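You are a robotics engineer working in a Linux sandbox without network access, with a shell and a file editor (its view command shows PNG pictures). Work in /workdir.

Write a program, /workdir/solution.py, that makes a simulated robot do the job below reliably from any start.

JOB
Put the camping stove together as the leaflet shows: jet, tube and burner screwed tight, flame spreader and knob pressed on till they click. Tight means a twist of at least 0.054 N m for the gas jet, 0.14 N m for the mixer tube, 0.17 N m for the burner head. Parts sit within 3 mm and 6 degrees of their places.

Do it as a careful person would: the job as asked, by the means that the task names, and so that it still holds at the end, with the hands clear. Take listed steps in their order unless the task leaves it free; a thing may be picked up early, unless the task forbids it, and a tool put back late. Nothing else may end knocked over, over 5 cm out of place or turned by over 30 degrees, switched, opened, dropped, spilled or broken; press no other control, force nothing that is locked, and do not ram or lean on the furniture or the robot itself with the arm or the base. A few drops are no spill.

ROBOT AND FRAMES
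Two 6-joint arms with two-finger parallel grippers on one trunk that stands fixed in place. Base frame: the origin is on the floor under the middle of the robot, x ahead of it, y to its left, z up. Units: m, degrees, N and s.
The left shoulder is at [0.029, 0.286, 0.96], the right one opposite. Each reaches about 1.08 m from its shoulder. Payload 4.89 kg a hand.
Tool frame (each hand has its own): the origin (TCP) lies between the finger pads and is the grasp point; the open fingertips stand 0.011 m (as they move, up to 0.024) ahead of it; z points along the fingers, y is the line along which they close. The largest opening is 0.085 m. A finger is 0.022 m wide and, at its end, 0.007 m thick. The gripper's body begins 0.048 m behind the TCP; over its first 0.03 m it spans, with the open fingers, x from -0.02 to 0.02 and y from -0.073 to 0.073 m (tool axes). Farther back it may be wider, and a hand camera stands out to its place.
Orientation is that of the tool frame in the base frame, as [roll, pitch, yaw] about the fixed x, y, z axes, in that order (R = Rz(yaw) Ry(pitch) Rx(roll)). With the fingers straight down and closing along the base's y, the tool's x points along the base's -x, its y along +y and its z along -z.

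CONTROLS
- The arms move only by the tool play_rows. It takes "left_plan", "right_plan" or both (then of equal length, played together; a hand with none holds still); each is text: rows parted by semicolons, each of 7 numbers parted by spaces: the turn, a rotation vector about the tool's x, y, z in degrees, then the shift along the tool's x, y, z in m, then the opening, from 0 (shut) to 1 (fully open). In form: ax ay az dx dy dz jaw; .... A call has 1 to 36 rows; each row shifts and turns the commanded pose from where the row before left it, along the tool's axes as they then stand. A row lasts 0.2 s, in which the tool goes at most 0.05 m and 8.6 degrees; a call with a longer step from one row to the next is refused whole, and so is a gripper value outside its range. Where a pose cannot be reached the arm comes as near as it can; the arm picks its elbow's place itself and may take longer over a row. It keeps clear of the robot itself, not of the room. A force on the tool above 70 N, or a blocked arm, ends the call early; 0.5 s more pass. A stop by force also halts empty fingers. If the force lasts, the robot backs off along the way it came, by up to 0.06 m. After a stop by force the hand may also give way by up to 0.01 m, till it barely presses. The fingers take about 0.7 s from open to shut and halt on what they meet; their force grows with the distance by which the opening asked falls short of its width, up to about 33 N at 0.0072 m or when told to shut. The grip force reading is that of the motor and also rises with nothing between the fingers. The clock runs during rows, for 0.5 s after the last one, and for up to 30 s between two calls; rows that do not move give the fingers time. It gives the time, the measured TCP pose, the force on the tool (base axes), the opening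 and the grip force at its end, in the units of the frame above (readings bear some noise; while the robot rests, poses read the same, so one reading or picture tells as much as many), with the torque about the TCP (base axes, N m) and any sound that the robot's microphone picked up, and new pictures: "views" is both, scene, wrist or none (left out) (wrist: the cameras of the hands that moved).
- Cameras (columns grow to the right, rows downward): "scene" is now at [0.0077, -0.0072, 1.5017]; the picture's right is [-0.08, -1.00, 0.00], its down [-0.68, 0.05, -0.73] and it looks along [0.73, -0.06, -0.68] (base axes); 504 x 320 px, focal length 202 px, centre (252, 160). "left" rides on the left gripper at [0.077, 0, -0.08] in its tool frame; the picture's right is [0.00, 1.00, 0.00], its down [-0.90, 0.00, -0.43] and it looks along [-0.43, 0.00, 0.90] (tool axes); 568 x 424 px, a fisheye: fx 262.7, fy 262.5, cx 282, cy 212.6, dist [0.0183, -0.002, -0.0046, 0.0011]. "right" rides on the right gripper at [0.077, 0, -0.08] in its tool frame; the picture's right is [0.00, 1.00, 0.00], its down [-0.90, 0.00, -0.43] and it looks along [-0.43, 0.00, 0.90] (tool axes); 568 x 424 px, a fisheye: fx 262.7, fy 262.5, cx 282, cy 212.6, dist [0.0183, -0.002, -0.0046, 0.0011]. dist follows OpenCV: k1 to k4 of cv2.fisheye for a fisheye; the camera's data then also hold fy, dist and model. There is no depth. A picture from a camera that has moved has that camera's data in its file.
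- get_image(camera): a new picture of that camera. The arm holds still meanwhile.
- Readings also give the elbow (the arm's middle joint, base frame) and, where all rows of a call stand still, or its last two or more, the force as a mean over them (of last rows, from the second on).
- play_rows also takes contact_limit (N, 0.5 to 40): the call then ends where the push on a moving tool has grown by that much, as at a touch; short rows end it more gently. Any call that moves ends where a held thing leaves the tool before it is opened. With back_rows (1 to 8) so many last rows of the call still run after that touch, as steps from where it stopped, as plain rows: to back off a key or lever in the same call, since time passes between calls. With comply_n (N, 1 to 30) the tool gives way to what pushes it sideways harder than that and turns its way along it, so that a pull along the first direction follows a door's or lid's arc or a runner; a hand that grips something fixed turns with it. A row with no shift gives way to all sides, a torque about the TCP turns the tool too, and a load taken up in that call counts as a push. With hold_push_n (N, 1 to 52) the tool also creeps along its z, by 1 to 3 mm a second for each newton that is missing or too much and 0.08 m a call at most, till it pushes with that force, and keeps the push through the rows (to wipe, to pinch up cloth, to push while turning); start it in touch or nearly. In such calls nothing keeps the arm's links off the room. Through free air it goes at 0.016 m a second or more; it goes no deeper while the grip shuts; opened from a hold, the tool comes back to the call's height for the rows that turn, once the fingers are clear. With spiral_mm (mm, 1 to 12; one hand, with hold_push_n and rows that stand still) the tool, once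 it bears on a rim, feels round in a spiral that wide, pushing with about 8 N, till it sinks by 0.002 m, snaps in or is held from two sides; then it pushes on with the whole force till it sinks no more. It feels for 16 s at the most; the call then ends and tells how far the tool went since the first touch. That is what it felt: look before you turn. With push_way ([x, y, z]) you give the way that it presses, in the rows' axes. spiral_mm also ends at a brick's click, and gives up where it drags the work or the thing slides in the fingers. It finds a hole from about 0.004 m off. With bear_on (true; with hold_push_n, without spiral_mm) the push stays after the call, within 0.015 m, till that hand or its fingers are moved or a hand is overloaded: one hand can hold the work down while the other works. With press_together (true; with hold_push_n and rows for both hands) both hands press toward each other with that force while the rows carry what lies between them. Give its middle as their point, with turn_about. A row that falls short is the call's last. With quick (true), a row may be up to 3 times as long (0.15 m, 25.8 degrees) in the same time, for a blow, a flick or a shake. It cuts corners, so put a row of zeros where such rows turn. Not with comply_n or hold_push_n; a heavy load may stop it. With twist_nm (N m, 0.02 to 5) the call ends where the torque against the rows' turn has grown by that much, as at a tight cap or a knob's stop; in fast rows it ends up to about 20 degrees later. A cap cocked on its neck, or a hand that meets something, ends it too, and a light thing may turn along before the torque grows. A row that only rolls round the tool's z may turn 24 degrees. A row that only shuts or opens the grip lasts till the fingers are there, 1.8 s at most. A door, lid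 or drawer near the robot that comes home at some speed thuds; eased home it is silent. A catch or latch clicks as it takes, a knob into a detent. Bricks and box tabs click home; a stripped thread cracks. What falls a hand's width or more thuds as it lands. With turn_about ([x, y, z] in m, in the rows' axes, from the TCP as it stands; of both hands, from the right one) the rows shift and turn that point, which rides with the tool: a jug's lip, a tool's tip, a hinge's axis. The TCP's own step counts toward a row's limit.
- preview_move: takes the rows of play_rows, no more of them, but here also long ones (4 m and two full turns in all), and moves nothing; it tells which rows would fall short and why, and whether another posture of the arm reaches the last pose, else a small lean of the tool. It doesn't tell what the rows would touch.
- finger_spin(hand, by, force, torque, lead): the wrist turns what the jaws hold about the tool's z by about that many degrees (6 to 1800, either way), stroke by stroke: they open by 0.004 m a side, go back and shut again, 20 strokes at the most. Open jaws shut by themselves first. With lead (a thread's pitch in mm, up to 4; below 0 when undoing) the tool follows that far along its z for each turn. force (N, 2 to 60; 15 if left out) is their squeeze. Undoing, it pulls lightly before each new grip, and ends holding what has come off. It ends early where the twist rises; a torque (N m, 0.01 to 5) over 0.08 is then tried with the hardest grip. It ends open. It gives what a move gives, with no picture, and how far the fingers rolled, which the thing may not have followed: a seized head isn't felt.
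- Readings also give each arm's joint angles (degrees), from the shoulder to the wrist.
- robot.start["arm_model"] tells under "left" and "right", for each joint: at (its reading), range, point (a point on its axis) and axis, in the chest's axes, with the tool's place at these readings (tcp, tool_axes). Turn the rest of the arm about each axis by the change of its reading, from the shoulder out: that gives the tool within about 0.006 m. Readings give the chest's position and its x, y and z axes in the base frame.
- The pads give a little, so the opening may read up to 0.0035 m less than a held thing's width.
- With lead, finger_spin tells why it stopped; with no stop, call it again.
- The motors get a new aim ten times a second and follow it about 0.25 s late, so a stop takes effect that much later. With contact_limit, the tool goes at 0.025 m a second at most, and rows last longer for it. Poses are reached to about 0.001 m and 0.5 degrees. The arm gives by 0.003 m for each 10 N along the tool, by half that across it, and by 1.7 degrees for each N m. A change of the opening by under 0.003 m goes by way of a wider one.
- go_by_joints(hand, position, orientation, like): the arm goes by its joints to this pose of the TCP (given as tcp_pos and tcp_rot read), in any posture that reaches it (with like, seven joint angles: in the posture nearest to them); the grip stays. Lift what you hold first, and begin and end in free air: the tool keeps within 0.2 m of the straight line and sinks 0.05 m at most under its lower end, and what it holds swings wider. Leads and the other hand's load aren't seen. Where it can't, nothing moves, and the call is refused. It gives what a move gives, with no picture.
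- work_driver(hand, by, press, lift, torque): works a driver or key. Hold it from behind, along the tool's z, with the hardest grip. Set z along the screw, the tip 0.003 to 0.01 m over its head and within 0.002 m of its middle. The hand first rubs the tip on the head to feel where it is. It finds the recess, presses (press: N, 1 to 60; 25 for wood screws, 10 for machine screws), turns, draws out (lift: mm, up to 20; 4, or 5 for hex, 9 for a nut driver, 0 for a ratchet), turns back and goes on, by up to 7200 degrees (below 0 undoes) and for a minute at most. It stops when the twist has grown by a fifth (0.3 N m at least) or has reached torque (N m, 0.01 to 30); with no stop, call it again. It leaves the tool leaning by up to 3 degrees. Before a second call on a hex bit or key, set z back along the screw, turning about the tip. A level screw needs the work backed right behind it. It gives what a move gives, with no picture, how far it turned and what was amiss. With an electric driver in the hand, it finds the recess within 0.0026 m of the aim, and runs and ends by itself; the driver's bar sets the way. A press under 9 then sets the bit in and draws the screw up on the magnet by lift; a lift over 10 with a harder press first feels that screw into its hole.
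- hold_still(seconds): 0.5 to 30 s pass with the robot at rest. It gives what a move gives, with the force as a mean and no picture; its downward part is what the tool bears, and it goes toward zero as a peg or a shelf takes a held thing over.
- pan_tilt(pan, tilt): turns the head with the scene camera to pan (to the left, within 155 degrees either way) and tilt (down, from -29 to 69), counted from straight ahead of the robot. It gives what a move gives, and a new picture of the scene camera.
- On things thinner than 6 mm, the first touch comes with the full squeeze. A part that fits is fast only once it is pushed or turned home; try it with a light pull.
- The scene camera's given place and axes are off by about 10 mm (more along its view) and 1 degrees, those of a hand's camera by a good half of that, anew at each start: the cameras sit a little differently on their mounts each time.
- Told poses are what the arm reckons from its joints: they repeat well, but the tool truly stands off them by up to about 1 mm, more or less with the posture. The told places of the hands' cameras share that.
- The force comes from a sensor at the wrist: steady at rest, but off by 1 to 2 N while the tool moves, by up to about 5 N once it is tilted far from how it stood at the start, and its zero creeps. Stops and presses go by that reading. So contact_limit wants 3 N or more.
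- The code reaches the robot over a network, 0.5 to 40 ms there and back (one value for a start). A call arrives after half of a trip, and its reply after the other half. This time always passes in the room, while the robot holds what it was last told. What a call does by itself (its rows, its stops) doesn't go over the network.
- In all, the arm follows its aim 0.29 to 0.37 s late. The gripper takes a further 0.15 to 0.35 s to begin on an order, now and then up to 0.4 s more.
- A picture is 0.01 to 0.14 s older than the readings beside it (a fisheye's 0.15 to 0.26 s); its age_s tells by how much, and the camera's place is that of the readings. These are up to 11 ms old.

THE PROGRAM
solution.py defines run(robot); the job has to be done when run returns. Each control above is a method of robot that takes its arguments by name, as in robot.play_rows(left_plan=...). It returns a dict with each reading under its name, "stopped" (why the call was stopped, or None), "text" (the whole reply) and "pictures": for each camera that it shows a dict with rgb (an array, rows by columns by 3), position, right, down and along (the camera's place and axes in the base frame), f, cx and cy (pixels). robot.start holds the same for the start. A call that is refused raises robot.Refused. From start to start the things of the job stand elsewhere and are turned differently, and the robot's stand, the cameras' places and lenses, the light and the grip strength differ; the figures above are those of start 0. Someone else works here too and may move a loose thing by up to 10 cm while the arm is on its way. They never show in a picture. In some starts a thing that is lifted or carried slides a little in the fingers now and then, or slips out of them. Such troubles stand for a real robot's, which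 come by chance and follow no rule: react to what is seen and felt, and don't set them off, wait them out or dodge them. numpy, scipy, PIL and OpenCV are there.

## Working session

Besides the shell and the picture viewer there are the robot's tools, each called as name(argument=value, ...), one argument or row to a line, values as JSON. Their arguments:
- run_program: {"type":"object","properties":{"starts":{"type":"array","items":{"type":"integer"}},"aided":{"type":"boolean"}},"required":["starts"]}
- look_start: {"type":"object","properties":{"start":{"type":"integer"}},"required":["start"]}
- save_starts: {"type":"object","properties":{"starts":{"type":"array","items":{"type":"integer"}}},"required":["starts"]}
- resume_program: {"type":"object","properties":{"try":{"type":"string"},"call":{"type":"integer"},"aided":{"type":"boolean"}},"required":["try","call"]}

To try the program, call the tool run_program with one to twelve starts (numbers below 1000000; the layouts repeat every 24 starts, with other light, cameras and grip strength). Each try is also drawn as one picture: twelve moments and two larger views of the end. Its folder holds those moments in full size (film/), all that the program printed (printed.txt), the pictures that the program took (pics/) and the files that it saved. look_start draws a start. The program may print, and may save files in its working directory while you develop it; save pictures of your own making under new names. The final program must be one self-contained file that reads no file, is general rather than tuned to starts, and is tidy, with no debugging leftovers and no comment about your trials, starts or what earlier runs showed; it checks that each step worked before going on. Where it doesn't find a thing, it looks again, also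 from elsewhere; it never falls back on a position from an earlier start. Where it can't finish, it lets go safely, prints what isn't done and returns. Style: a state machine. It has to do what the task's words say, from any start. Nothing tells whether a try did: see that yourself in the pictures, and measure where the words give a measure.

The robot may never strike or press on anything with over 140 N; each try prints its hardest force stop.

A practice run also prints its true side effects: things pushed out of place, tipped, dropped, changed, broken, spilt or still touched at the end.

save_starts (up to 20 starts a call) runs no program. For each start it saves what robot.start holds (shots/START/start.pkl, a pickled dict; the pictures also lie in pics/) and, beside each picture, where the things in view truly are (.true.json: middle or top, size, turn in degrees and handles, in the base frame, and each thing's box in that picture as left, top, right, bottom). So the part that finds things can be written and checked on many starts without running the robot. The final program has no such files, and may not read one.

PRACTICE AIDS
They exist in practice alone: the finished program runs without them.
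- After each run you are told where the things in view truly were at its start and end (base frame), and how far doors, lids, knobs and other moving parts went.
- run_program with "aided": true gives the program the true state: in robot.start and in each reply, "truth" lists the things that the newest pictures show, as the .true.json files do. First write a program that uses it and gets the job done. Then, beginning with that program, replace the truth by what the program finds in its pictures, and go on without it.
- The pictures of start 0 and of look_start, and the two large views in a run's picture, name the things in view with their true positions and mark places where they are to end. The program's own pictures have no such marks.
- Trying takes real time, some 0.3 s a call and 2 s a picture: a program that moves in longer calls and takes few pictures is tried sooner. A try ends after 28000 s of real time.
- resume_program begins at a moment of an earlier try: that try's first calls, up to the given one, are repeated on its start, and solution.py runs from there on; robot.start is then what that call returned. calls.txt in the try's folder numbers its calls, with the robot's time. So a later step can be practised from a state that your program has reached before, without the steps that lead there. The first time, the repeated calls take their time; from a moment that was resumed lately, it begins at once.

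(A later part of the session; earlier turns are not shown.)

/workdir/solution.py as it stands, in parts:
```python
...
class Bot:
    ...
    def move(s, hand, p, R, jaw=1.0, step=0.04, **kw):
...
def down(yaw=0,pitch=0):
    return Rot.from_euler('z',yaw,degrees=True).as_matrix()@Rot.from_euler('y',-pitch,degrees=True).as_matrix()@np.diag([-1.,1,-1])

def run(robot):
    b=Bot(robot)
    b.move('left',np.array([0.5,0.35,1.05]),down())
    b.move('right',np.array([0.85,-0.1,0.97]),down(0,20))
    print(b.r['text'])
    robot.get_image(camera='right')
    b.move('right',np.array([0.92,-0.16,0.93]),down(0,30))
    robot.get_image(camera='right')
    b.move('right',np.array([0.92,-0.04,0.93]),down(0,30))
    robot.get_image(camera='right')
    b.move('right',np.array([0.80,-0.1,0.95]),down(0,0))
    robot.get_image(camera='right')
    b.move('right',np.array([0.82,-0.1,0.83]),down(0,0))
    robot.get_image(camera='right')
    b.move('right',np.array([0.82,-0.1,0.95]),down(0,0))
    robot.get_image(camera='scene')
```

run_program(
  starts=[0],
)

```text
start 0: the program ran to its end; ended at 13 s after 13 calls; force stops 0; side effects: none; picture: runs/004_start0/film.png
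truly, at the start (base frame, m): pot support middle [0.882, -0.211, 0.805], turned 180.0 degrees; pot support middle [0.882, -0.263, 0.805], turned 180.0 degrees; pot support middle [0.882, -0.315, 0.805], turned 180.0 degrees; priming dish middle [0.793, 0.156, 0.753], turned 67.0 degrees; wick ring middle [0.67, -0.133, 0.745], turned 20.0 degrees; air collar middle [0.69, 0.171, 0.747], turned 141.0 degrees; wind guard middle [0.9, 0.025, 0.76], turned -90.0 degrees; gas jet middle [0.963, 0.158, 0.749], turned 46.0 degrees; mixer tube middle [0.908, 0.096, 0.774], turned -161.0 degrees; burner head middle [0.704, -0.329, 0.766], turned -50.0 degrees; flame spreader middle [0.794, -0.411, 0.751], turned -36.0 degrees; valve knob middle [0.942, -0.36, 0.754], turned -176.0 degrees; stove base middle [0.824, -0.1, 0.77], turned -90.0 degrees
truly, at the end (base frame, m): pot support middle [0.882, -0.211, 0.805], turned 180.0 degrees; pot support middle [0.882, -0.263, 0.805], turned 180.0 degrees; pot support middle [0.882, -0.315, 0.805], turned 180.0 degrees; priming dish middle [0.793, 0.156, 0.753], turned 67.0 degrees; wick ring middle [0.67, -0.133, 0.745], turned 20.0 degrees; air collar middle [0.69, 0.171, 0.747], turned 141.0 degrees; wind guard middle [0.9, 0.025, 0.76], turned -90.0 degrees; gas jet middle [0.963, 0.158, 0.749], turned 46.0 degrees; mixer tube middle [0.908, 0.096, 0.774], turned -161.0 degrees; burner head middle [0.704, -0.329, 0.766], turned -50.0 degrees; flame spreader middle [0.794, -0.411, 0.751], turned -36.0 degrees; valve knob middle [0.942, -0.36, 0.754], turned -176.0 degrees; stove base middle [0.824, -0.1, 0.77], turned -90.0 degrees; stove kit board middle [0.825, -0.1, 0.754], turned -90.0 degrees; stove leaflet middle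 [1.091, -0.069, 0.873], turned -89.0 degrees
left aim [0.5  0.35 1.05] got [0.5, 0.3501, 1.05] [-179.8, 0.2, -180.0] None 1.9
right aim [ 0.85 -0.1   0.97] got [0.8506, -0.1011, 0.9701] [-179.9, 20.1, 180.0] None 5.5
time_s: 5.5
left_tcp_pos: [0.5001, 0.3499, 1.0501]
left_tcp_rot: [-180.0, 0.1, -180.0]
left_wrist_force: [0.2, 0.1, 0.0]
left_wrist_torque: [-0.01, 0.02, 0.0]
left_width: 0.0851
left_grasp_force: 0.0
left_joint angles: [-8.4, -7.8, 0.0, 110.9, 103.2, 90.0, -8.5]
left_elbow: [0.0041, 0.4049, 1.3811]
right_tcp_pos: [0.8506, -0.1011, 0.9701]
right_tcp_rot: [-179.9, 20.1, 180.0]
right_wrist_force: [0.4, -0.7, -0.4]
right_wrist_torque: [0.1, 0.01, 0.01]
right_width: 0.0851
right_grasp_force: 0.0
right_joint angles: [14.3, 43.4, 0.0, 62.1, 125.0, 94.9, 13.4]
right_elbow: [0.3409, -0.3411, 1.269]
right joints allow a turn about the tool's z of: [160.0, -180.0]
chest position: [-0.0002, 0.0001, 0.9601]
chest axes: [[1.0, 0.0, 0.0], [0.0, 1.0, 0.0], [0.0, 0.0, 1.0]]
head pan, tilt: [-4.4, 42.9]
right aim [ 0.92 -0.16  0.93] got [0.9191, -0.1588, 0.9293] [180.0, 29.9, 180.0] None 7.6
right aim [ 0.92 -0.04  0.93] got [0.9199, -0.0392, 0.9304] [-179.9, 29.8, 180.0] None 9.0
right aim [ 0.8  -0.1   0.95] got [0.7997, -0.1008, 0.9489] [179.8, 0.5, 179.9] None 10.4
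right aim [ 0.82 -0.1   0.83] got [0.8201, -0.1, 0.8306] [179.8, -0.3, 179.9] None 11.9
right aim [ 0.82 -0.1   0.95] got [0.8194, -0.1001, 0.9491] [-179.7, -0.3, -179.6] None 13.2
```

```bash
cd /workdir; ls runs/004_start0 runs/004_start0/pics runs/004_start0/film; cat runs/004_start0/calls.txt | cut -c1-200; python3 -c "
import cv2,glob
fs=sorted(glob.glob('runs/004_start0/pics/*right.png'))
print(fs)
for i,f in enumerate(fs):
    cv2.imwrite(f'/tmp/a{i}.png',cv2.resize(cv2.imread(f),None,fx=2.2,fy=2.2,interpolation=cv2.INTER_CUBIC))
"
```

```text
runs/004_start0:
calls.txt
film
film.png
pics
printed.txt
solution.py

runs/004_start0/film:
00_0s.png
01_0s.png
02_5s.png
03_5s.png
04_5s.png
05_10s.png
06_10s.png
07_13s.png
08_13s.png
09_13s.png
10_13s.png
11_13s.png

runs/004_start0/pics:
000_left.json
000_left.png
000_right.json
000_right.png
000_scene.json
000_scene.png
004_right.json
004_right.png
006_right.json
006_right.png
008_right.json
008_right.png
010_right.json
010_right.png
013_right.json
013_right.png
015_scene.json
015_scene.png
1 1.9 s play_rows
2 5.5 s play_rows
3 5.5 s get_image
4 7.6 s play_rows
5 7.6 s get_image
6 9.0 s play_rows
7 9.0 s get_image
8 10.4 s play_rows
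9 10.5 s get_image
10 11.9 s play_rows
11 11.9 s get_image
12 13.2 s play_rows
13 13.2 s get_image
['runs/004_start0/pics/000_right.png', 'runs/004_start0/pics/004_right.png', 'runs/004_start0/pics/006_right.png', 'runs/004_start0/pics/008_right.png', 'runs/004_start0/pics/010_right.png', 'runs/004_start0/pics/013_right.png']
```

View /workdir/runs/004_start0/film.png

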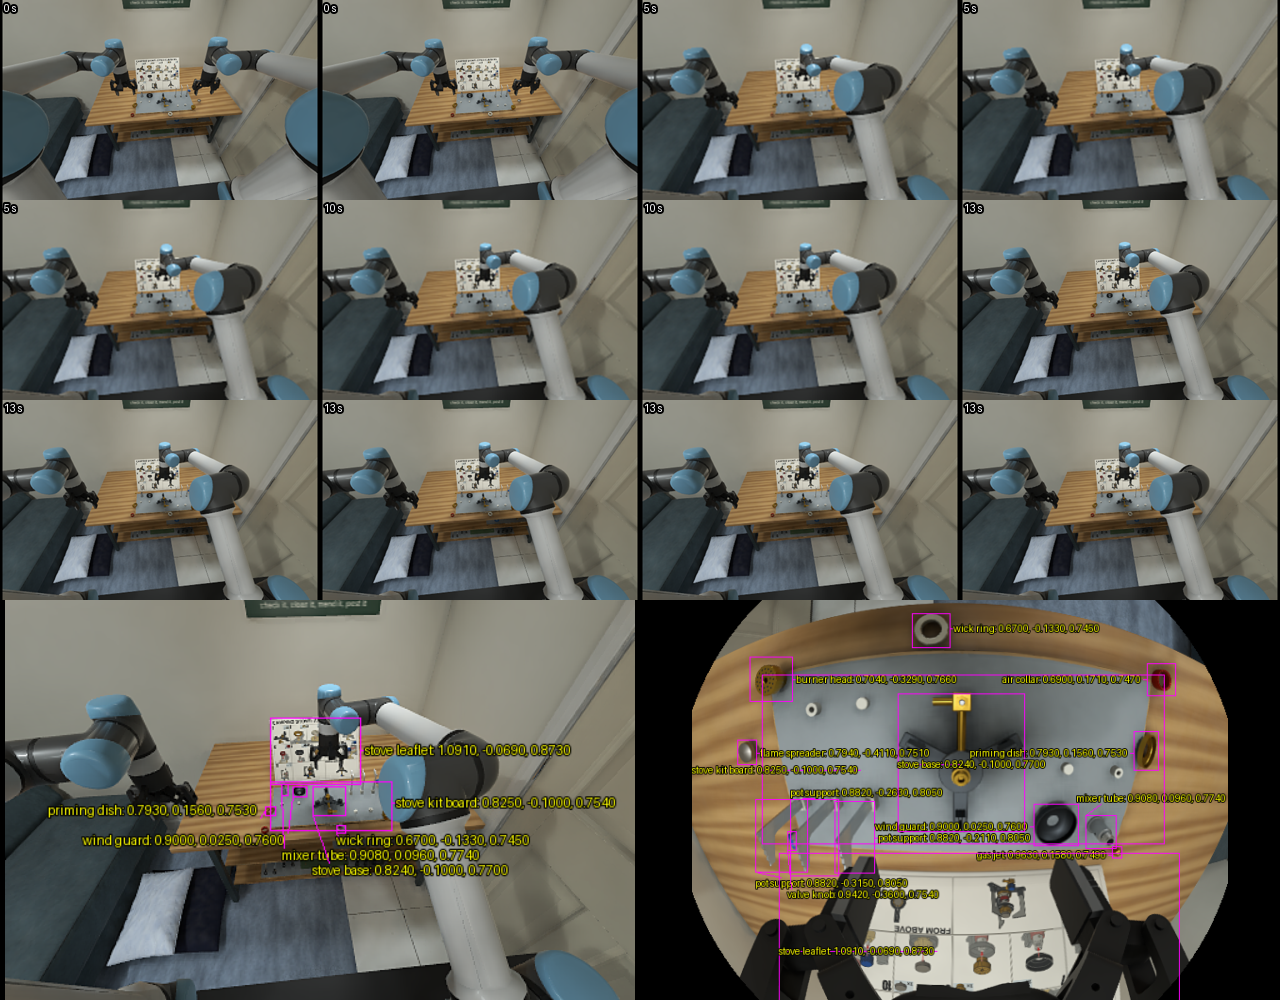

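```bash
cd /workdir; python3 -c "
import cv2,glob,numpy as np
fs=sorted(glob.glob('runs/004_start0/pics/*right.png'))
ims=[cv2.imread(f)[::-1,::-1] for f in fs]
cv2.imwrite('/tmp/a.png',np.vstack([np.hstack(ims[1:3]),np.hstack([ims[3],ims[5]])]))
"
```

```text
(no output)
```

View /tmp/a.png

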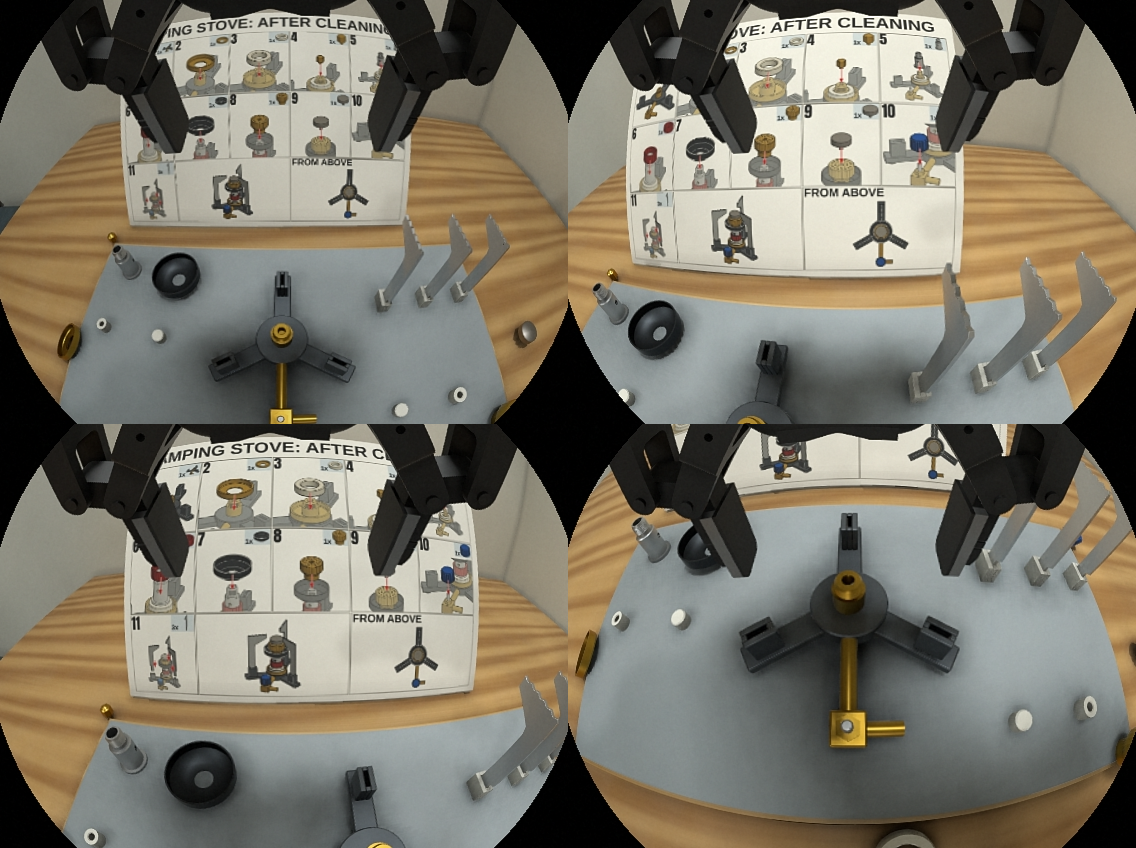

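```bash
cd /workdir; python3 - <<'E'
s=open('solution.py').read()
i=s.index('def run(')
s=s[:i]+'''def run(robot):
    b=Bot(robot)
    b.move('left',np.array([0.5,0.35,1.05]),down())
    b.move('right',np.array([0.85,-0.1,0.99]),down(0,20))
    r=robot.get_image(camera='right')
    for t in r['truth']: print(t)
    for y in (-0.19,-0.07,0.05):
        b.move('right',np.array([1.05,y,1.0]),down(0,50))
        robot.get_image(camera='right')
    for y in (0.05,-0.07,-0.17):
        b.move('right',np.array([1.04,y,0.92]),down(0,45))
        robot.get_image(camera='right')
    b.move('right',np.array([1.02,-0.07,0.92]),down(0,45))
    for y in (-0.07,0.05):
        b.move('right',np.array([1.02,y,0.85]),down(0,30))
        robot.get_image(camera='right')
    b.move('right',np.array([0.9,0,0.95]),down(0,0))
'''
open('solution.py','w').write(s)
E
```

```text
(no output)
```

run_program(
  starts=[0],
  aided=true,
)

```text
start 0: the program ran to its end; ended at 17 s after 21 calls; force stops 0; side effects: none; picture: runs/005_start0/film.png
truly, at the start (base frame, m): pot support middle [0.882, -0.211, 0.805], turned 180.0 degrees; pot support middle [0.882, -0.263, 0.805], turned 180.0 degrees; pot support middle [0.882, -0.315, 0.805], turned 180.0 degrees; priming dish middle [0.793, 0.156, 0.753], turned 67.0 degrees; wick ring middle [0.67, -0.133, 0.745], turned 20.0 degrees; air collar middle [0.69, 0.171, 0.747], turned 141.0 degrees; wind guard middle [0.9, 0.025, 0.76], turned -90.0 degrees; gas jet middle [0.963, 0.158, 0.749], turned 46.0 degrees; mixer tube middle [0.908, 0.096, 0.774], turned -161.0 degrees; burner head middle [0.704, -0.329, 0.766], turned -50.0 degrees; flame spreader middle [0.794, -0.411, 0.751], turned -36.0 degrees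; valve knob middle [0.942, -0.36, 0.754], turned -176.0 degrees; stove base middle [0.824, -0.1, 0.77], turned -90.0 degrees
truly, at the end (base frame, m): pot support middle [0.882, -0.211, 0.805], turned 180.0 degrees; pot support middle [0.882, -0.263, 0.805], turned 180.0 degrees; pot support middle [0.882, -0.315, 0.805], turned 180.0 degrees; priming dish middle [0.793, 0.156, 0.753], turned 67.0 degrees; wick ring middle [0.67, -0.133, 0.745], turned 20.0 degrees; air collar middle [0.69, 0.171, 0.747], turned 141.0 degrees; wind guard middle [0.9, 0.025, 0.76], turned -90.0 degrees; gas jet middle [0.963, 0.158, 0.749], turned 46.0 degrees; mixer tube middle [0.908, 0.096, 0.774], turned -161.0 degrees; burner head middle [0.704, -0.329, 0.766], turned -50.0 degrees; flame spreader middle [0.794, -0.411, 0.751], turned -36.0 degrees; valve knob middle [0.942, -0.36, 0.754], turned -176.0 degrees; stove leaflet middle [1.091, -0.069, 0.873], turned -89.0 degrees; stove base middle [0.824, -0.1, 0.77], turned -90.0 degrees; stove kit board middle [0.825, -0.1, 0.754], turned -90.0 degrees
aw': 67.0, 'tilt': 24, 'foot_top_z': [0.736, 0.77]}
{'name': 'wick ring', 'centre': [0.67, -0.133, 0.745], 'size': [0.037, 0.037, 0.01], 'yaw': 20.0, 'tilt': 0, 'foot_top_z': [0.74, 0.75]}
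{'name': 'air collar', 'centre': [0.69, 0.171, 0.747], 'size': [0.03, 0.03, 0.014], 'yaw': 141.0, 'tilt': 0, 'foot_top_z': [0.74, 0.754]}
{'name': 'wind guard', 'centre': [0.9, 0.025, 0.76], 'size': [0.058, 0.058, 0.018], 'yaw': -90.0, 'tilt': 0, 'foot_top_z': [0.751, 0.769]}
{'name': 'gas jet', 'centre': [0.963, 0.158, 0.749], 'size': [0.014, 0.012, 0.019], 'yaw': 46.0, 'tilt': 0, 'foot_top_z': [0.74, 0.758]}
{'name': 'mixer tube', 'centre': [0.908, 0.096, 0.774], 'size': [0.028, 0.028, 0.046], 'yaw': -161.0, 'tilt': 0, 'foot_top_z': [0.751, 0.797]}
{'name': 'burner head', 'centre': [0.704, -0.329, 0.766], 'size': [0.038, 0.038, 0.03], 'yaw': -50.0, 'tilt': 0, 'foot_top_z': [0.751, 0.781]}
{'name': 'flame spreader', 'centre': [0.794, -0.411, 0.751], 'size': [0.03, 0.03, 0.022], 'yaw': -36.0, 'tilt': 0, 'foot_top_z': [0.74, 0.762]}
{'name': 'valve knob', 'centre': [0.942, -0.36, 0.754], 'size': [0.026, 0.026, 0.018], 'yaw': -176.0, 'tilt': 41, 'foot_top_z': [0.738, 0.77]}
{'name': 'stove base', 'centre': [0.824, -0.1, 0.77], 'size': [0.141, 0.164, 0.038], 'yaw': -90.0, 'tilt': 0, 'foot_top_z': [0.751, 0.789]}
{'name': 'stove kit board', 'centre': [0.825, -0.1, 0.754], 'size': [0.5, 0.26, 0.029], 'yaw': -90.0, 'tilt': 0, 'foot_top_z': [0.74, 0.769]}
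{'name': 'stove leaflet', 'centre': [1.091, -0.069, 0.873], 'size': [0.42, 0.193, 0.265], 'yaw': -89.0, 'tilt': 0, 'foot_top_z': [0.74, 1.005]}
right aim [ 1.05 -0.19  1.  ] got [1.0491, -0.1918, 1.0005] [179.7, 50.0, 179.6] None 6.5
right aim [ 1.05 -0.07  1.  ] got [1.0501, -0.0691, 1.0001] [179.8, 50.1, 179.6] None 8.0
right aim [1.05 0.05 1.  ] got [1.0487, -0.0498, 1.0012] [179.7, 50.5, 179.7] None 9.0
right aim [1.04 0.05 0.92] got [1.0461, -0.0422, 0.9934] [179.6, 50.0, 179.6] None 9.9
right aim [ 1.04 -0.07  0.92] got [1.0399, -0.0707, 0.9201] [179.9, 45.3, -180.0] None 10.9
right aim [ 1.04 -0.17  0.92] got [1.0403, -0.1702, 0.9201] [179.9, 44.9, -179.7] None 12.2
right aim [ 1.02 -0.07  0.92] got [1.0204, -0.0691, 0.9197] [-179.4, 44.8, -179.6] None 13.6
right aim [ 1.02 -0.07  0.85] got [1.0203, -0.0702, 0.8492] [179.9, 30.0, 179.8] None 14.7
right aim [1.02 0.05 0.85] got [1.0187, -0.0571, 0.8494] [179.9, 30.1, 179.8] None 15.6
right aim [0.9  0.   0.95] got [0.9936, -0.0465, 0.8695] [179.5, 24.4, 179.6] None 16.7
```

```bash
cd /workdir; mkdir -p dev; cat > dev/cam.py <<'E'
import numpy as np, cv2, json
def load(f):
    d=json.load(open(f.replace('.png','.json')))
    d={k:(np.array(v) if isinstance(v,list) else v) for k,v in d.items()}
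    d['bgr']=cv2.imread(f); d['rgb']=d['bgr'][:,:,::-1]
    return d
def axes(c):
    M=np.array([c['right'],c['down'],c['along']],float)
    u,_,vt=np.linalg.svd(M); return u@vt
def project(c,P):
    q=(np.asarray(P,float)-c['position'])@axes(c).T
    if c.get('model')=='fisheye':
        r=np.hypot(q[...,0],q[...,1]); th=np.arctan2(r,q[...,2]); k=c['dist']; t2=th*th
        s=th*(1+t2*(k[0]+t2*(k[1]+t2*(k[2]+t2*k[3]))))/np.maximum(r,1e-12)
        return np.stack([c['cx']+c['f']*q[...,0]*s, c['cy']+c['fy']*q[...,1]*s],-1)
    return np.stack([c['cx']+c['f']*q[...,0]/q[...,2], c['cy']+c['f']*q[...,1]/q[...,2]],-1)
def ray(c,uv):
    uv=np.asarray(uv,float)
    if c.get('model')=='fisheye':
        x=(uv[...,0]-c['cx'])/c['f']; y=(uv[...,1]-c['cy'])/c['fy']; d=np.hypot(x,y); th=d.copy(); k=c['dist']
        for _ in range(8):
            t2=th*th; th=d/(1+t2*(k[0]+t2*(k[1]+t2*(k[2]+t2*k[3]))))
        s=np.sin(th)/np.maximum(d,1e-12)
        q=np.stack([x*s,y*s,np.cos(th)],-1)
    else:
        q=np.stack([(uv[...,0]-c['cx'])/c['f'],(uv[...,1]-c['cy'])/c['f'],np.ones(uv.shape[:-1])],-1)
        q/=np.linalg.norm(q,axis=-1,keepdims=True)
    return q@axes(c)
def plane_view(c,o,ex,ey,w,h,res):
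    u,v=np.meshgrid((np.arange(int(w/res))+.5)*res-w/2,(np.arange(int(h/res))+.5)*res-h/2)
    P=np.asarray(o)+u[...,None]*np.asarray(ex)+v[...,None]*np.asarray(ey)
    m=project(c,P).astype(np.float32)
    return cv2.remap(np.ascontiguousarray(c['bgr']),m[...,0],m[...,1],cv2.INTER_CUBIC)
def look_view(c,o,w,h,res,up=(0,0,1)):
    d=np.asarray(o)-c['position']; d/=np.linalg.norm(d)
    ex=np.cross(d,up); ex/=np.linalg.norm(ex); ey=np.cross(d,ex)
    return plane_view(c,o,ex,ey,w,h,res)
E
python3 - <<'E'
import sys,glob; sys.path.insert(0,'dev')
from cam import *
fs=sorted(glob.glob('runs/005_start0/pics/*right.png')); print(fs)
t=np.radians(25)
ims=[]
for f in fs[2:]:
    c=load(f)
    ims.append(cv2.resize(c['bgr'][::-1,::-1],None,fx=.7,fy=.7,interpolation=cv2.INTER_AREA))
cv2.imwrite('/tmp/a.png',np.vstack([np.hstack(ims[:4]),np.hstack(ims[4:8])]))
E
```

```text
['runs/005_start0/pics/000_right.png', 'runs/005_start0/pics/003_right.png', 'runs/005_start0/pics/006_right.png', 'runs/005_start0/pics/008_right.png', 'runs/005_start0/pics/010_right.png', 'runs/005_start0/pics/012_right.png', 'runs/005_start0/pics/014_right.png', 'runs/005_start0/pics/017_right.png', 'runs/005_start0/pics/020_right.png', 'runs/005_start0/pics/022_right.png']
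```

View /tmp/a.png

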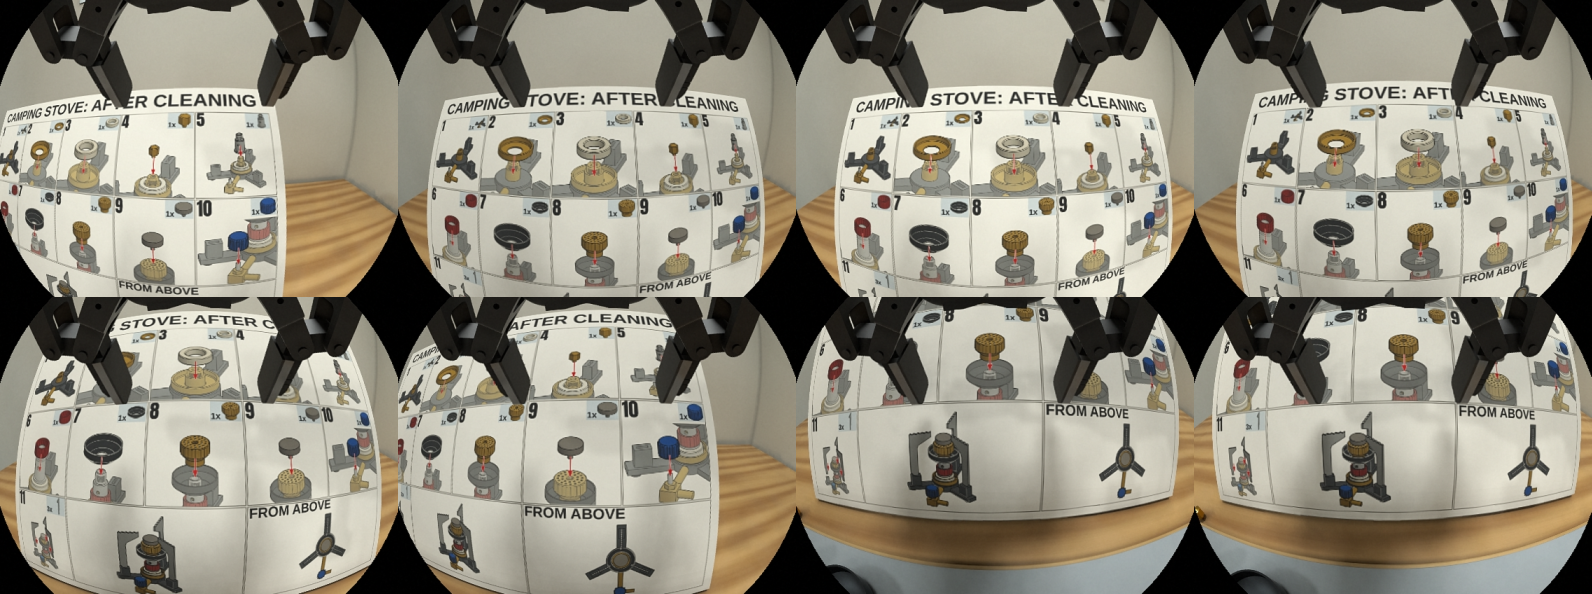

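```bash
cd /workdir; python3 - <<'E'
import sys,glob; sys.path.insert(0,'dev')
from cam import *
fs=sorted(glob.glob('runs/005_start0/pics/*right.png'))
cs=[load(f) for f in fs]
# pick panel centres by pixel in the rotated .7 mosaic
def crop(i,u,v,w=0.5):
    c=cs[2+i]; uv=np.array([567-u/.7,423-v/.7]); d=ray(c,uv)
    return look_view(c,c['position']+d,w,w,w/390)
ims=[crop(2,856-796,160,.42),crop(3,1335-1194,158,.45),crop(2,1013-796,158,.48),crop(0,153,165,.48),
crop(0,235,152,.48),crop(4,42,462-297,.45),crop(4,103,462-297,.55),crop(6,992-796,362-297,.6),
crop(5,570-398,465-297,.6),crop(5,670-398,460-297,.55),crop(6,838-796,458-297,.42),crop(7,1355-1194,460-297,.65)]
cv2.imwrite('/tmp/a.png',np.vstack([np.hstack([m[:389,:389] for m in ims[i*4:i*4+4]]) for i in range(3)]))
E
```

```text
(no output)
```

View /tmp/a.png

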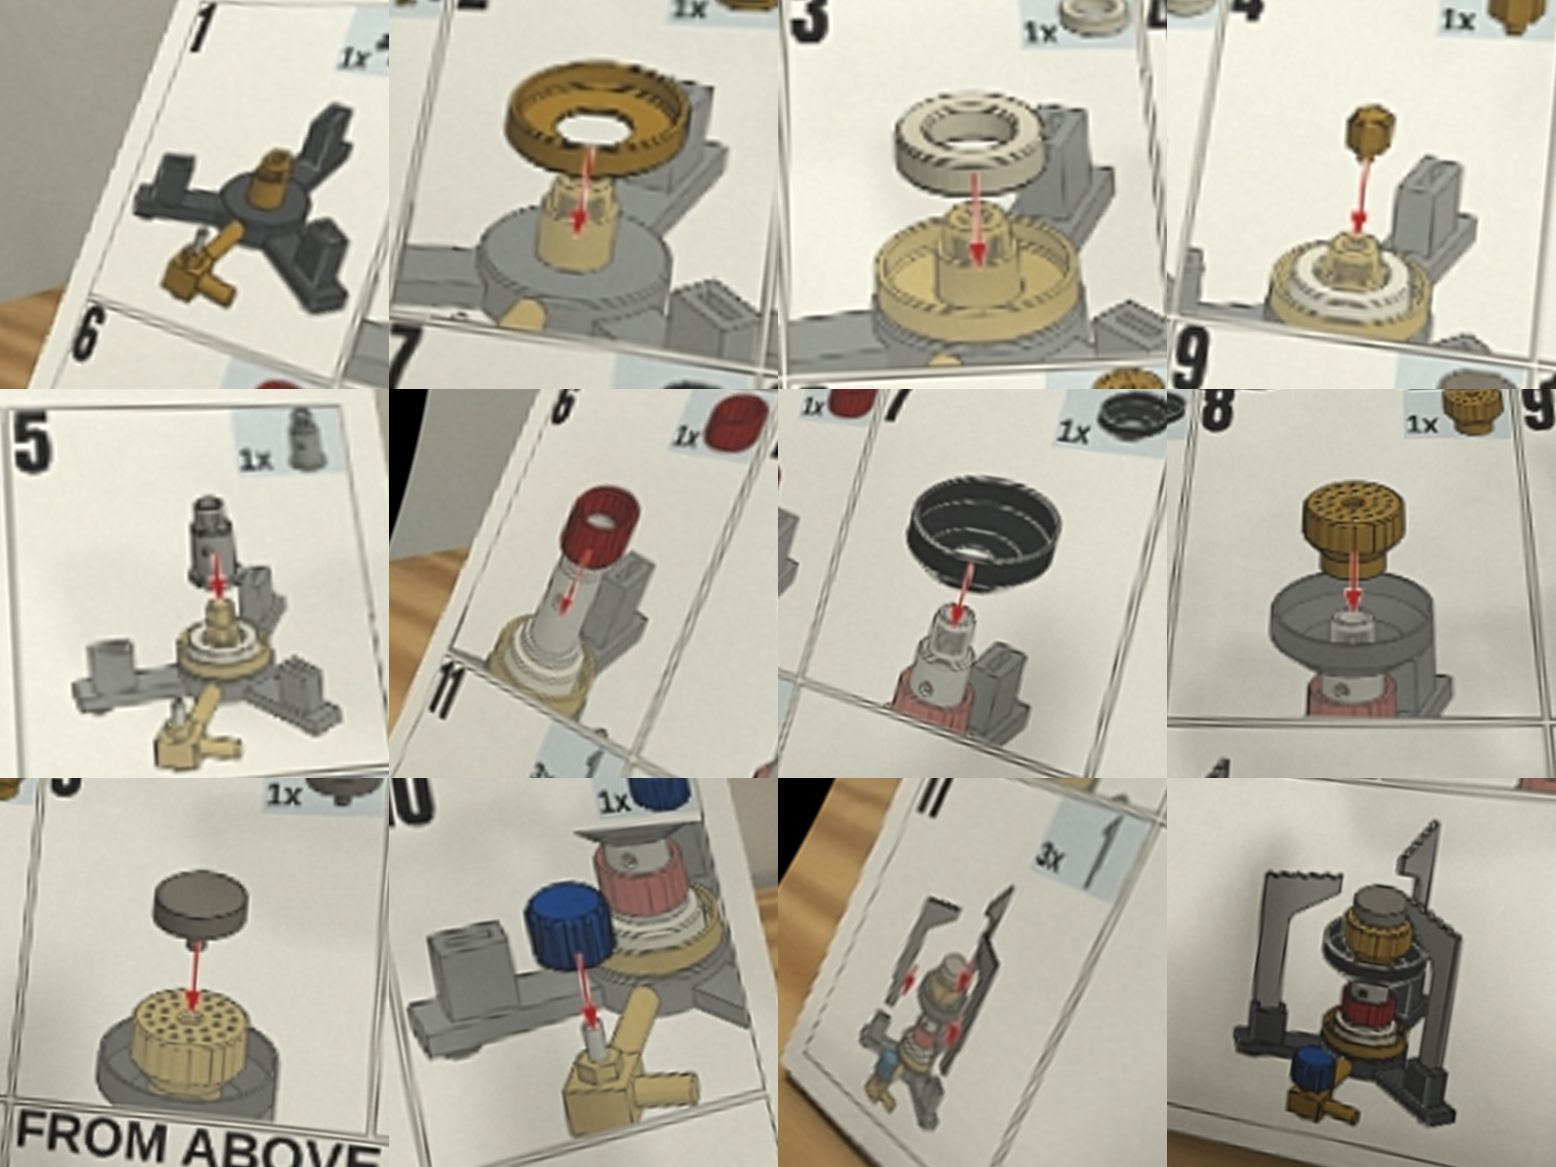

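```bash
cd /workdir; python3 - <<'E'
import sys,glob,pickle; sys.path.insert(0,'dev')
from cam import *
ims=[]
for s in range(24):
    d=pickle.load(open(f'shots/{s}/start.pkl','rb'))
    c=d['pictures']['scene']; c['bgr']=c['rgb'][:,:,::-1]
    m=plane_view(c,(0.88,-0.03,0.745),(0,-1,0),(-1,0,0),1.1,0.75,0.0036)
    cv2.putText(m,str(s),(3,16),0,.6,(0,255,255),2)
    ims.append(m)
cv2.imwrite('/tmp/a.png',np.vstack([np.hstack(ims[i*4:i*4+4]) for i in range(6)]))
E
pip list 2>/dev/null | head -40; which gcc g++ cc
```

```text
which: no gcc in (/usr/local/sbin:/usr/local/bin:/usr/sbin:/usr/bin:/sbin:/bin)
which: no g++ in (/usr/local/sbin:/usr/local/bin:/usr/sbin:/usr/bin:/sbin:/bin)
which: no cc in (/usr/local/sbin:/usr/local/bin:/usr/sbin:/usr/bin:/sbin:/bin)
```

View /tmp/a.png

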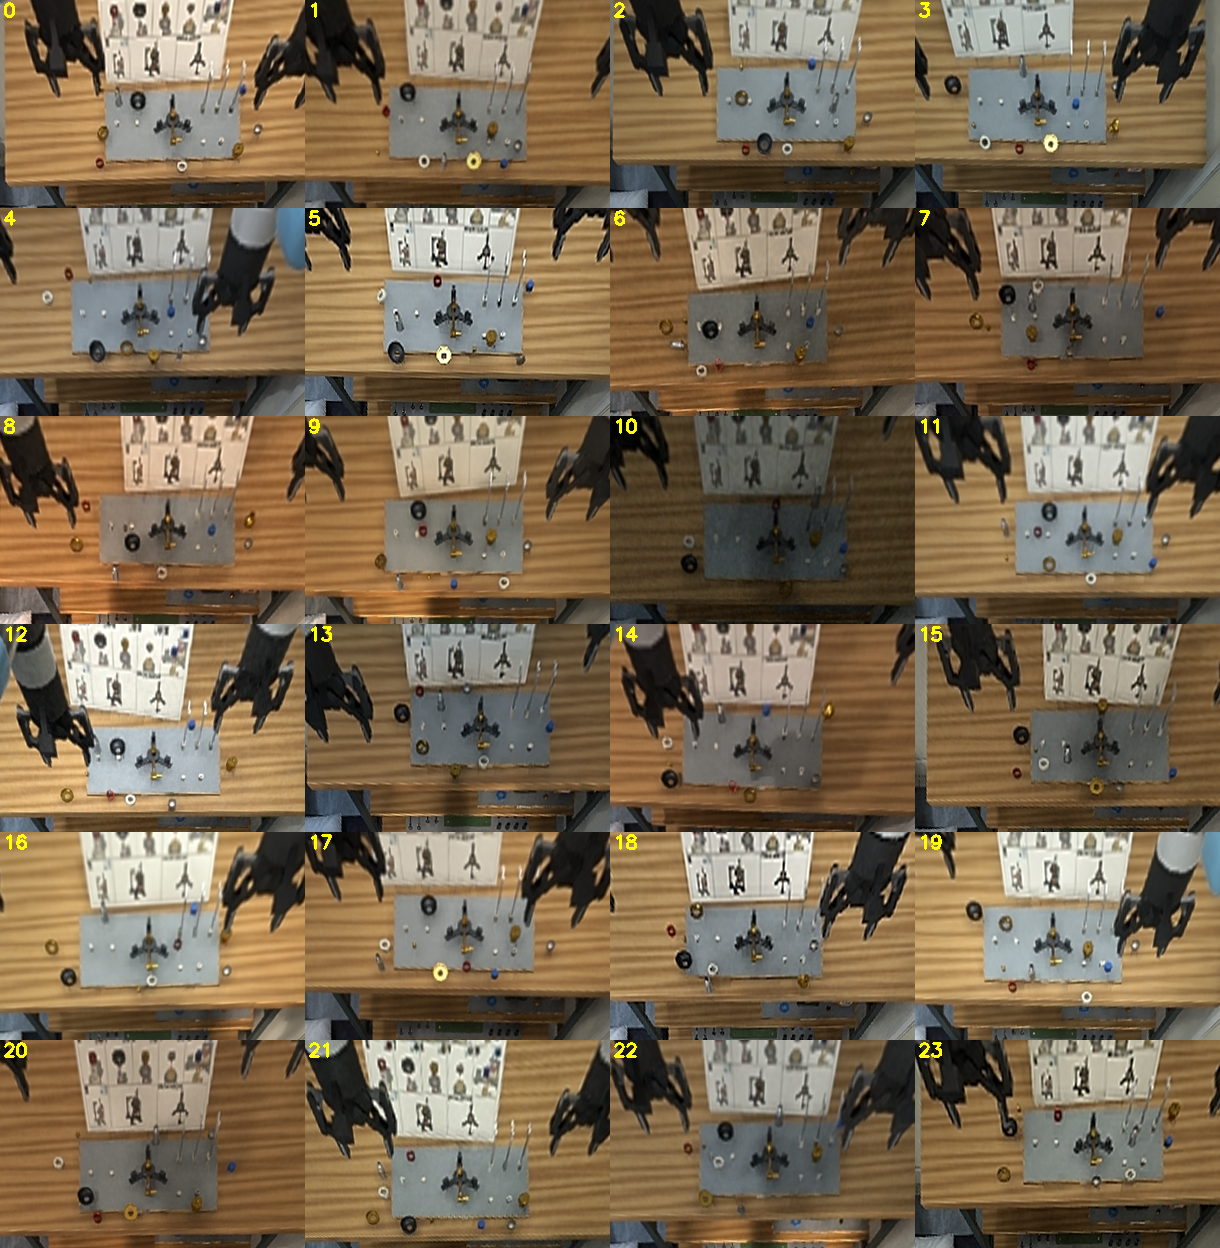

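```bash
cd /workdir; cat > dev/base0.py <<'E'
import numpy as np, json, pickle
from scipy.spatial.transform import Rotation as Rot
LOG=open('log.txt','w')
def log(*a):
    print(*a,file=LOG,flush=True)
def pose(r, hand):
    return np.array(r[hand+'_tcp_pos']), Rot.from_euler('xyz', r[hand+'_tcp_rot'], degrees=True).as_matrix()
def rot(ax,d): return Rot.from_euler(ax,d,degrees=True).as_matrix()
def down(yaw=0,pitch=0):
    return rot('z',yaw)@rot('y',-pitch)@np.diag([-1.,1,-1])
def short(r,hand):
    return f"t={r['time_s']} p={r[hand+'_tcp_pos']} r={r[hand+'_tcp_rot']} F={r[hand+'_wrist_force']} T={r[hand+'_wrist_torque']} w={r[hand+'_width']} g={r[hand+'_grasp_force']} stop={r['stopped']}"
KNOWN=('time_s','left_','right_','chest','head pan','left joints','right joints')
def extra(r):
    return ' | '.join(l for l in r['text'].split('\n') if not l.startswith(KNOWN))
class Bot:
    def __init__(s, robot):
        s.robot=robot; s.r=robot.start; s.jaw={'left':1.,'right':1.}; s.truth={}
        s.note(s.r)
    def note(s,r):
        for t in r.get('truth') or []: s.truth[t['name']]=t
    def call(s,name,hand,tag='',**kw):
        s.r=getattr(s.robot,name)(**kw); s.note(s.r)
        log(name,tag,hand,short(s.r,hand),extra(s.r)); return s.r
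    def rows(s,hand,rows,tag='',**kw):
        return s.call('play_rows',hand,tag,**{hand+'_plan':';'.join(' '.join(f'{v:.6f}' for v in r) for r in rows)},**kw)
    def move(s, hand, p, R=None, jaw=None, step=0.04, settle=2, **kw):
        if jaw is not None: s.jaw[hand]=jaw
        jaw=s.jaw[hand]
        p0,R0=pose(s.r,hand); p=np.array(p,float)
        if R is None: R=R0
        rv=Rot.from_matrix(R0.T@R).as_rotvec()
        n=max(1,int(np.ceil(max(np.linalg.norm(p-p0)/step, np.degrees(np.linalg.norm(rv))/8))))
        rows=[]; Rc=R0
        for i in range(n):
            rows.append([*np.degrees(rv)/n,*(Rc.T@(p-p0)/n),jaw])
            Rc=Rc@Rot.from_rotvec(rv/n).as_matrix()
        rows+=[[0]*6+[jaw]]*settle
        while rows:
            s.rows(hand,rows[:36],str(np.round(p,4)),**kw); rows=rows[36:]
            if s.r['stopped']: break
        return s.r
    def grip(s,hand,jaw,n=3):
        s.jaw[hand]=jaw
        return s.rows(hand,[[0]*6+[jaw]]*n,'grip')
    def pic(s,cam,name=None):
        r=s.robot.get_image(camera=cam); s.note(r)
        if name:
            c=r['pictures'][cam]; c['tcp']={h:pose(s.r,h) for h in ('left','right')}; c['width']={h:s.r[h+'_width'] for h in ('left','right')}; c['truth']=r.get('truth')
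            pickle.dump(c,open(name+'.pkl','wb'))
        return r
E
cat > dev/e1.py <<'E'
def run(robot):
    b=Bot(robot)
    b.move('right',[0.7,-0.3,0.95],down(),settle=0)
    for i in range(3): b.call('hold_still','right',seconds=0.5)
    b.rows('right',[[0,0,0,0,0,0,1]])
    b.rows('right',[[0,0,0,0.0005,0,0,1]])
    b.rows('right',[[0,0,0,0.0005,0,0,1]])
    b.rows('right',[[0,0,0,0,0.0005,0,1]])
    b.rows('right',[[0,0,0,0,0,0.0005,1]])
    b.rows('right',[[0,0,8,0.02,0,0,1]])
    b.call('hold_still','right',seconds=1)
    log(robot.preview_move(right_plan='0 0 0 -0.5 0 0 1'))
    b.move('right',[0.7,-0.12,0.95],down(0))
    b.move('left',[0.7,0.13,1.0],down(-90,50))
    b.pic('left','grip_side')
    b.move('right',[0.7,-0.12,0.95],down(90))
    b.pic('left','grip_front')
    for j in (0.6,0.3,0.0):
        b.grip('right',j); b.pic('left',f'grip_front{j}'); b.pic('right',f'own{j}')
    b.grip('right',1)
    b.move('left',[0.6,0.3,1.0],down())
    b.move('right',[0.8,-0.1,0.9],down(0))
    for i,(yaw,pitch,d) in enumerate([(0,0,0.0),(0,25,0.02),(60,25,0.02),(-60,0,0.0),(0,-25,-0.02)]):
        R=down(yaw,pitch)
        b.move('right',np.array([0.83,-0.1,0.83])+rot('z',yaw)@[d,0,0],R); b.pic('right',f'base{i}')
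    log(robot.preview_move(right_plan='0 0 0 0 0.3 0 1')['text'])
    b.move('right',[0.9,0.1,0.95],down())
    log(b.r.keys())
E
cat dev/base0.py dev/e1.py > solution.py
```

```text
(no output)
```

run_program(
  starts=[0],
  aided=true,
)

```text
start 0: the program ran to its end; ended at 49 s after 41 calls; force stops 0; side effects: none; picture: runs/006_start0/film.png
truly, at the start (base frame, m): pot support middle [0.882, -0.211, 0.805], turned 180.0 degrees; pot support middle [0.882, -0.263, 0.805], turned 180.0 degrees; pot support middle [0.882, -0.315, 0.805], turned 180.0 degrees; priming dish middle [0.793, 0.156, 0.753], turned 67.0 degrees; wick ring middle [0.67, -0.133, 0.745], turned 20.0 degrees; air collar middle [0.69, 0.171, 0.747], turned 141.0 degrees; wind guard middle [0.9, 0.025, 0.76], turned -90.0 degrees; gas jet middle [0.963, 0.158, 0.749], turned 46.0 degrees; mixer tube middle [0.908, 0.096, 0.774], turned -161.0 degrees; burner head middle [0.704, -0.329, 0.766], turned -50.0 degrees; flame spreader middle [0.794, -0.411, 0.751], turned -36.0 degrees; valve knob middle [0.942, -0.36, 0.754], turned -176.0 degrees; stove base middle [0.824, -0.1, 0.77], turned -90.0 degrees
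truly, at the end (base frame, m): pot support middle [0.882, -0.211, 0.805], turned 180.0 degrees; pot support middle [0.882, -0.263, 0.805], turned 180.0 degrees; pot support middle [0.882, -0.315, 0.805], turned 180.0 degrees; priming dish middle [0.793, 0.156, 0.753], turned 67.0 degrees; wick ring middle [0.67, -0.133, 0.745], turned 20.0 degrees; air collar middle [0.69, 0.171, 0.747], turned 141.0 degrees; wind guard middle [0.9, 0.025, 0.76], turned -90.0 degrees; gas jet middle [0.963, 0.158, 0.749], turned 46.0 degrees; mixer tube middle [0.908, 0.096, 0.774], turned -161.0 degrees; burner head middle [0.704, -0.329, 0.766], turned -50.0 degrees; flame spreader middle [0.794, -0.411, 0.751], turned -36.0 degrees; valve knob middle [0.942, -0.36, 0.754], turned -176.0 degrees; stove base middle [0.824, -0.1, 0.77], turned -90.0 degrees; stove kit board middle [0.825, -0.1, 0.754], turned -90.0 degrees; stove leaflet middle [1.091, -0.069, 0.873], turned -89.0 degrees
```

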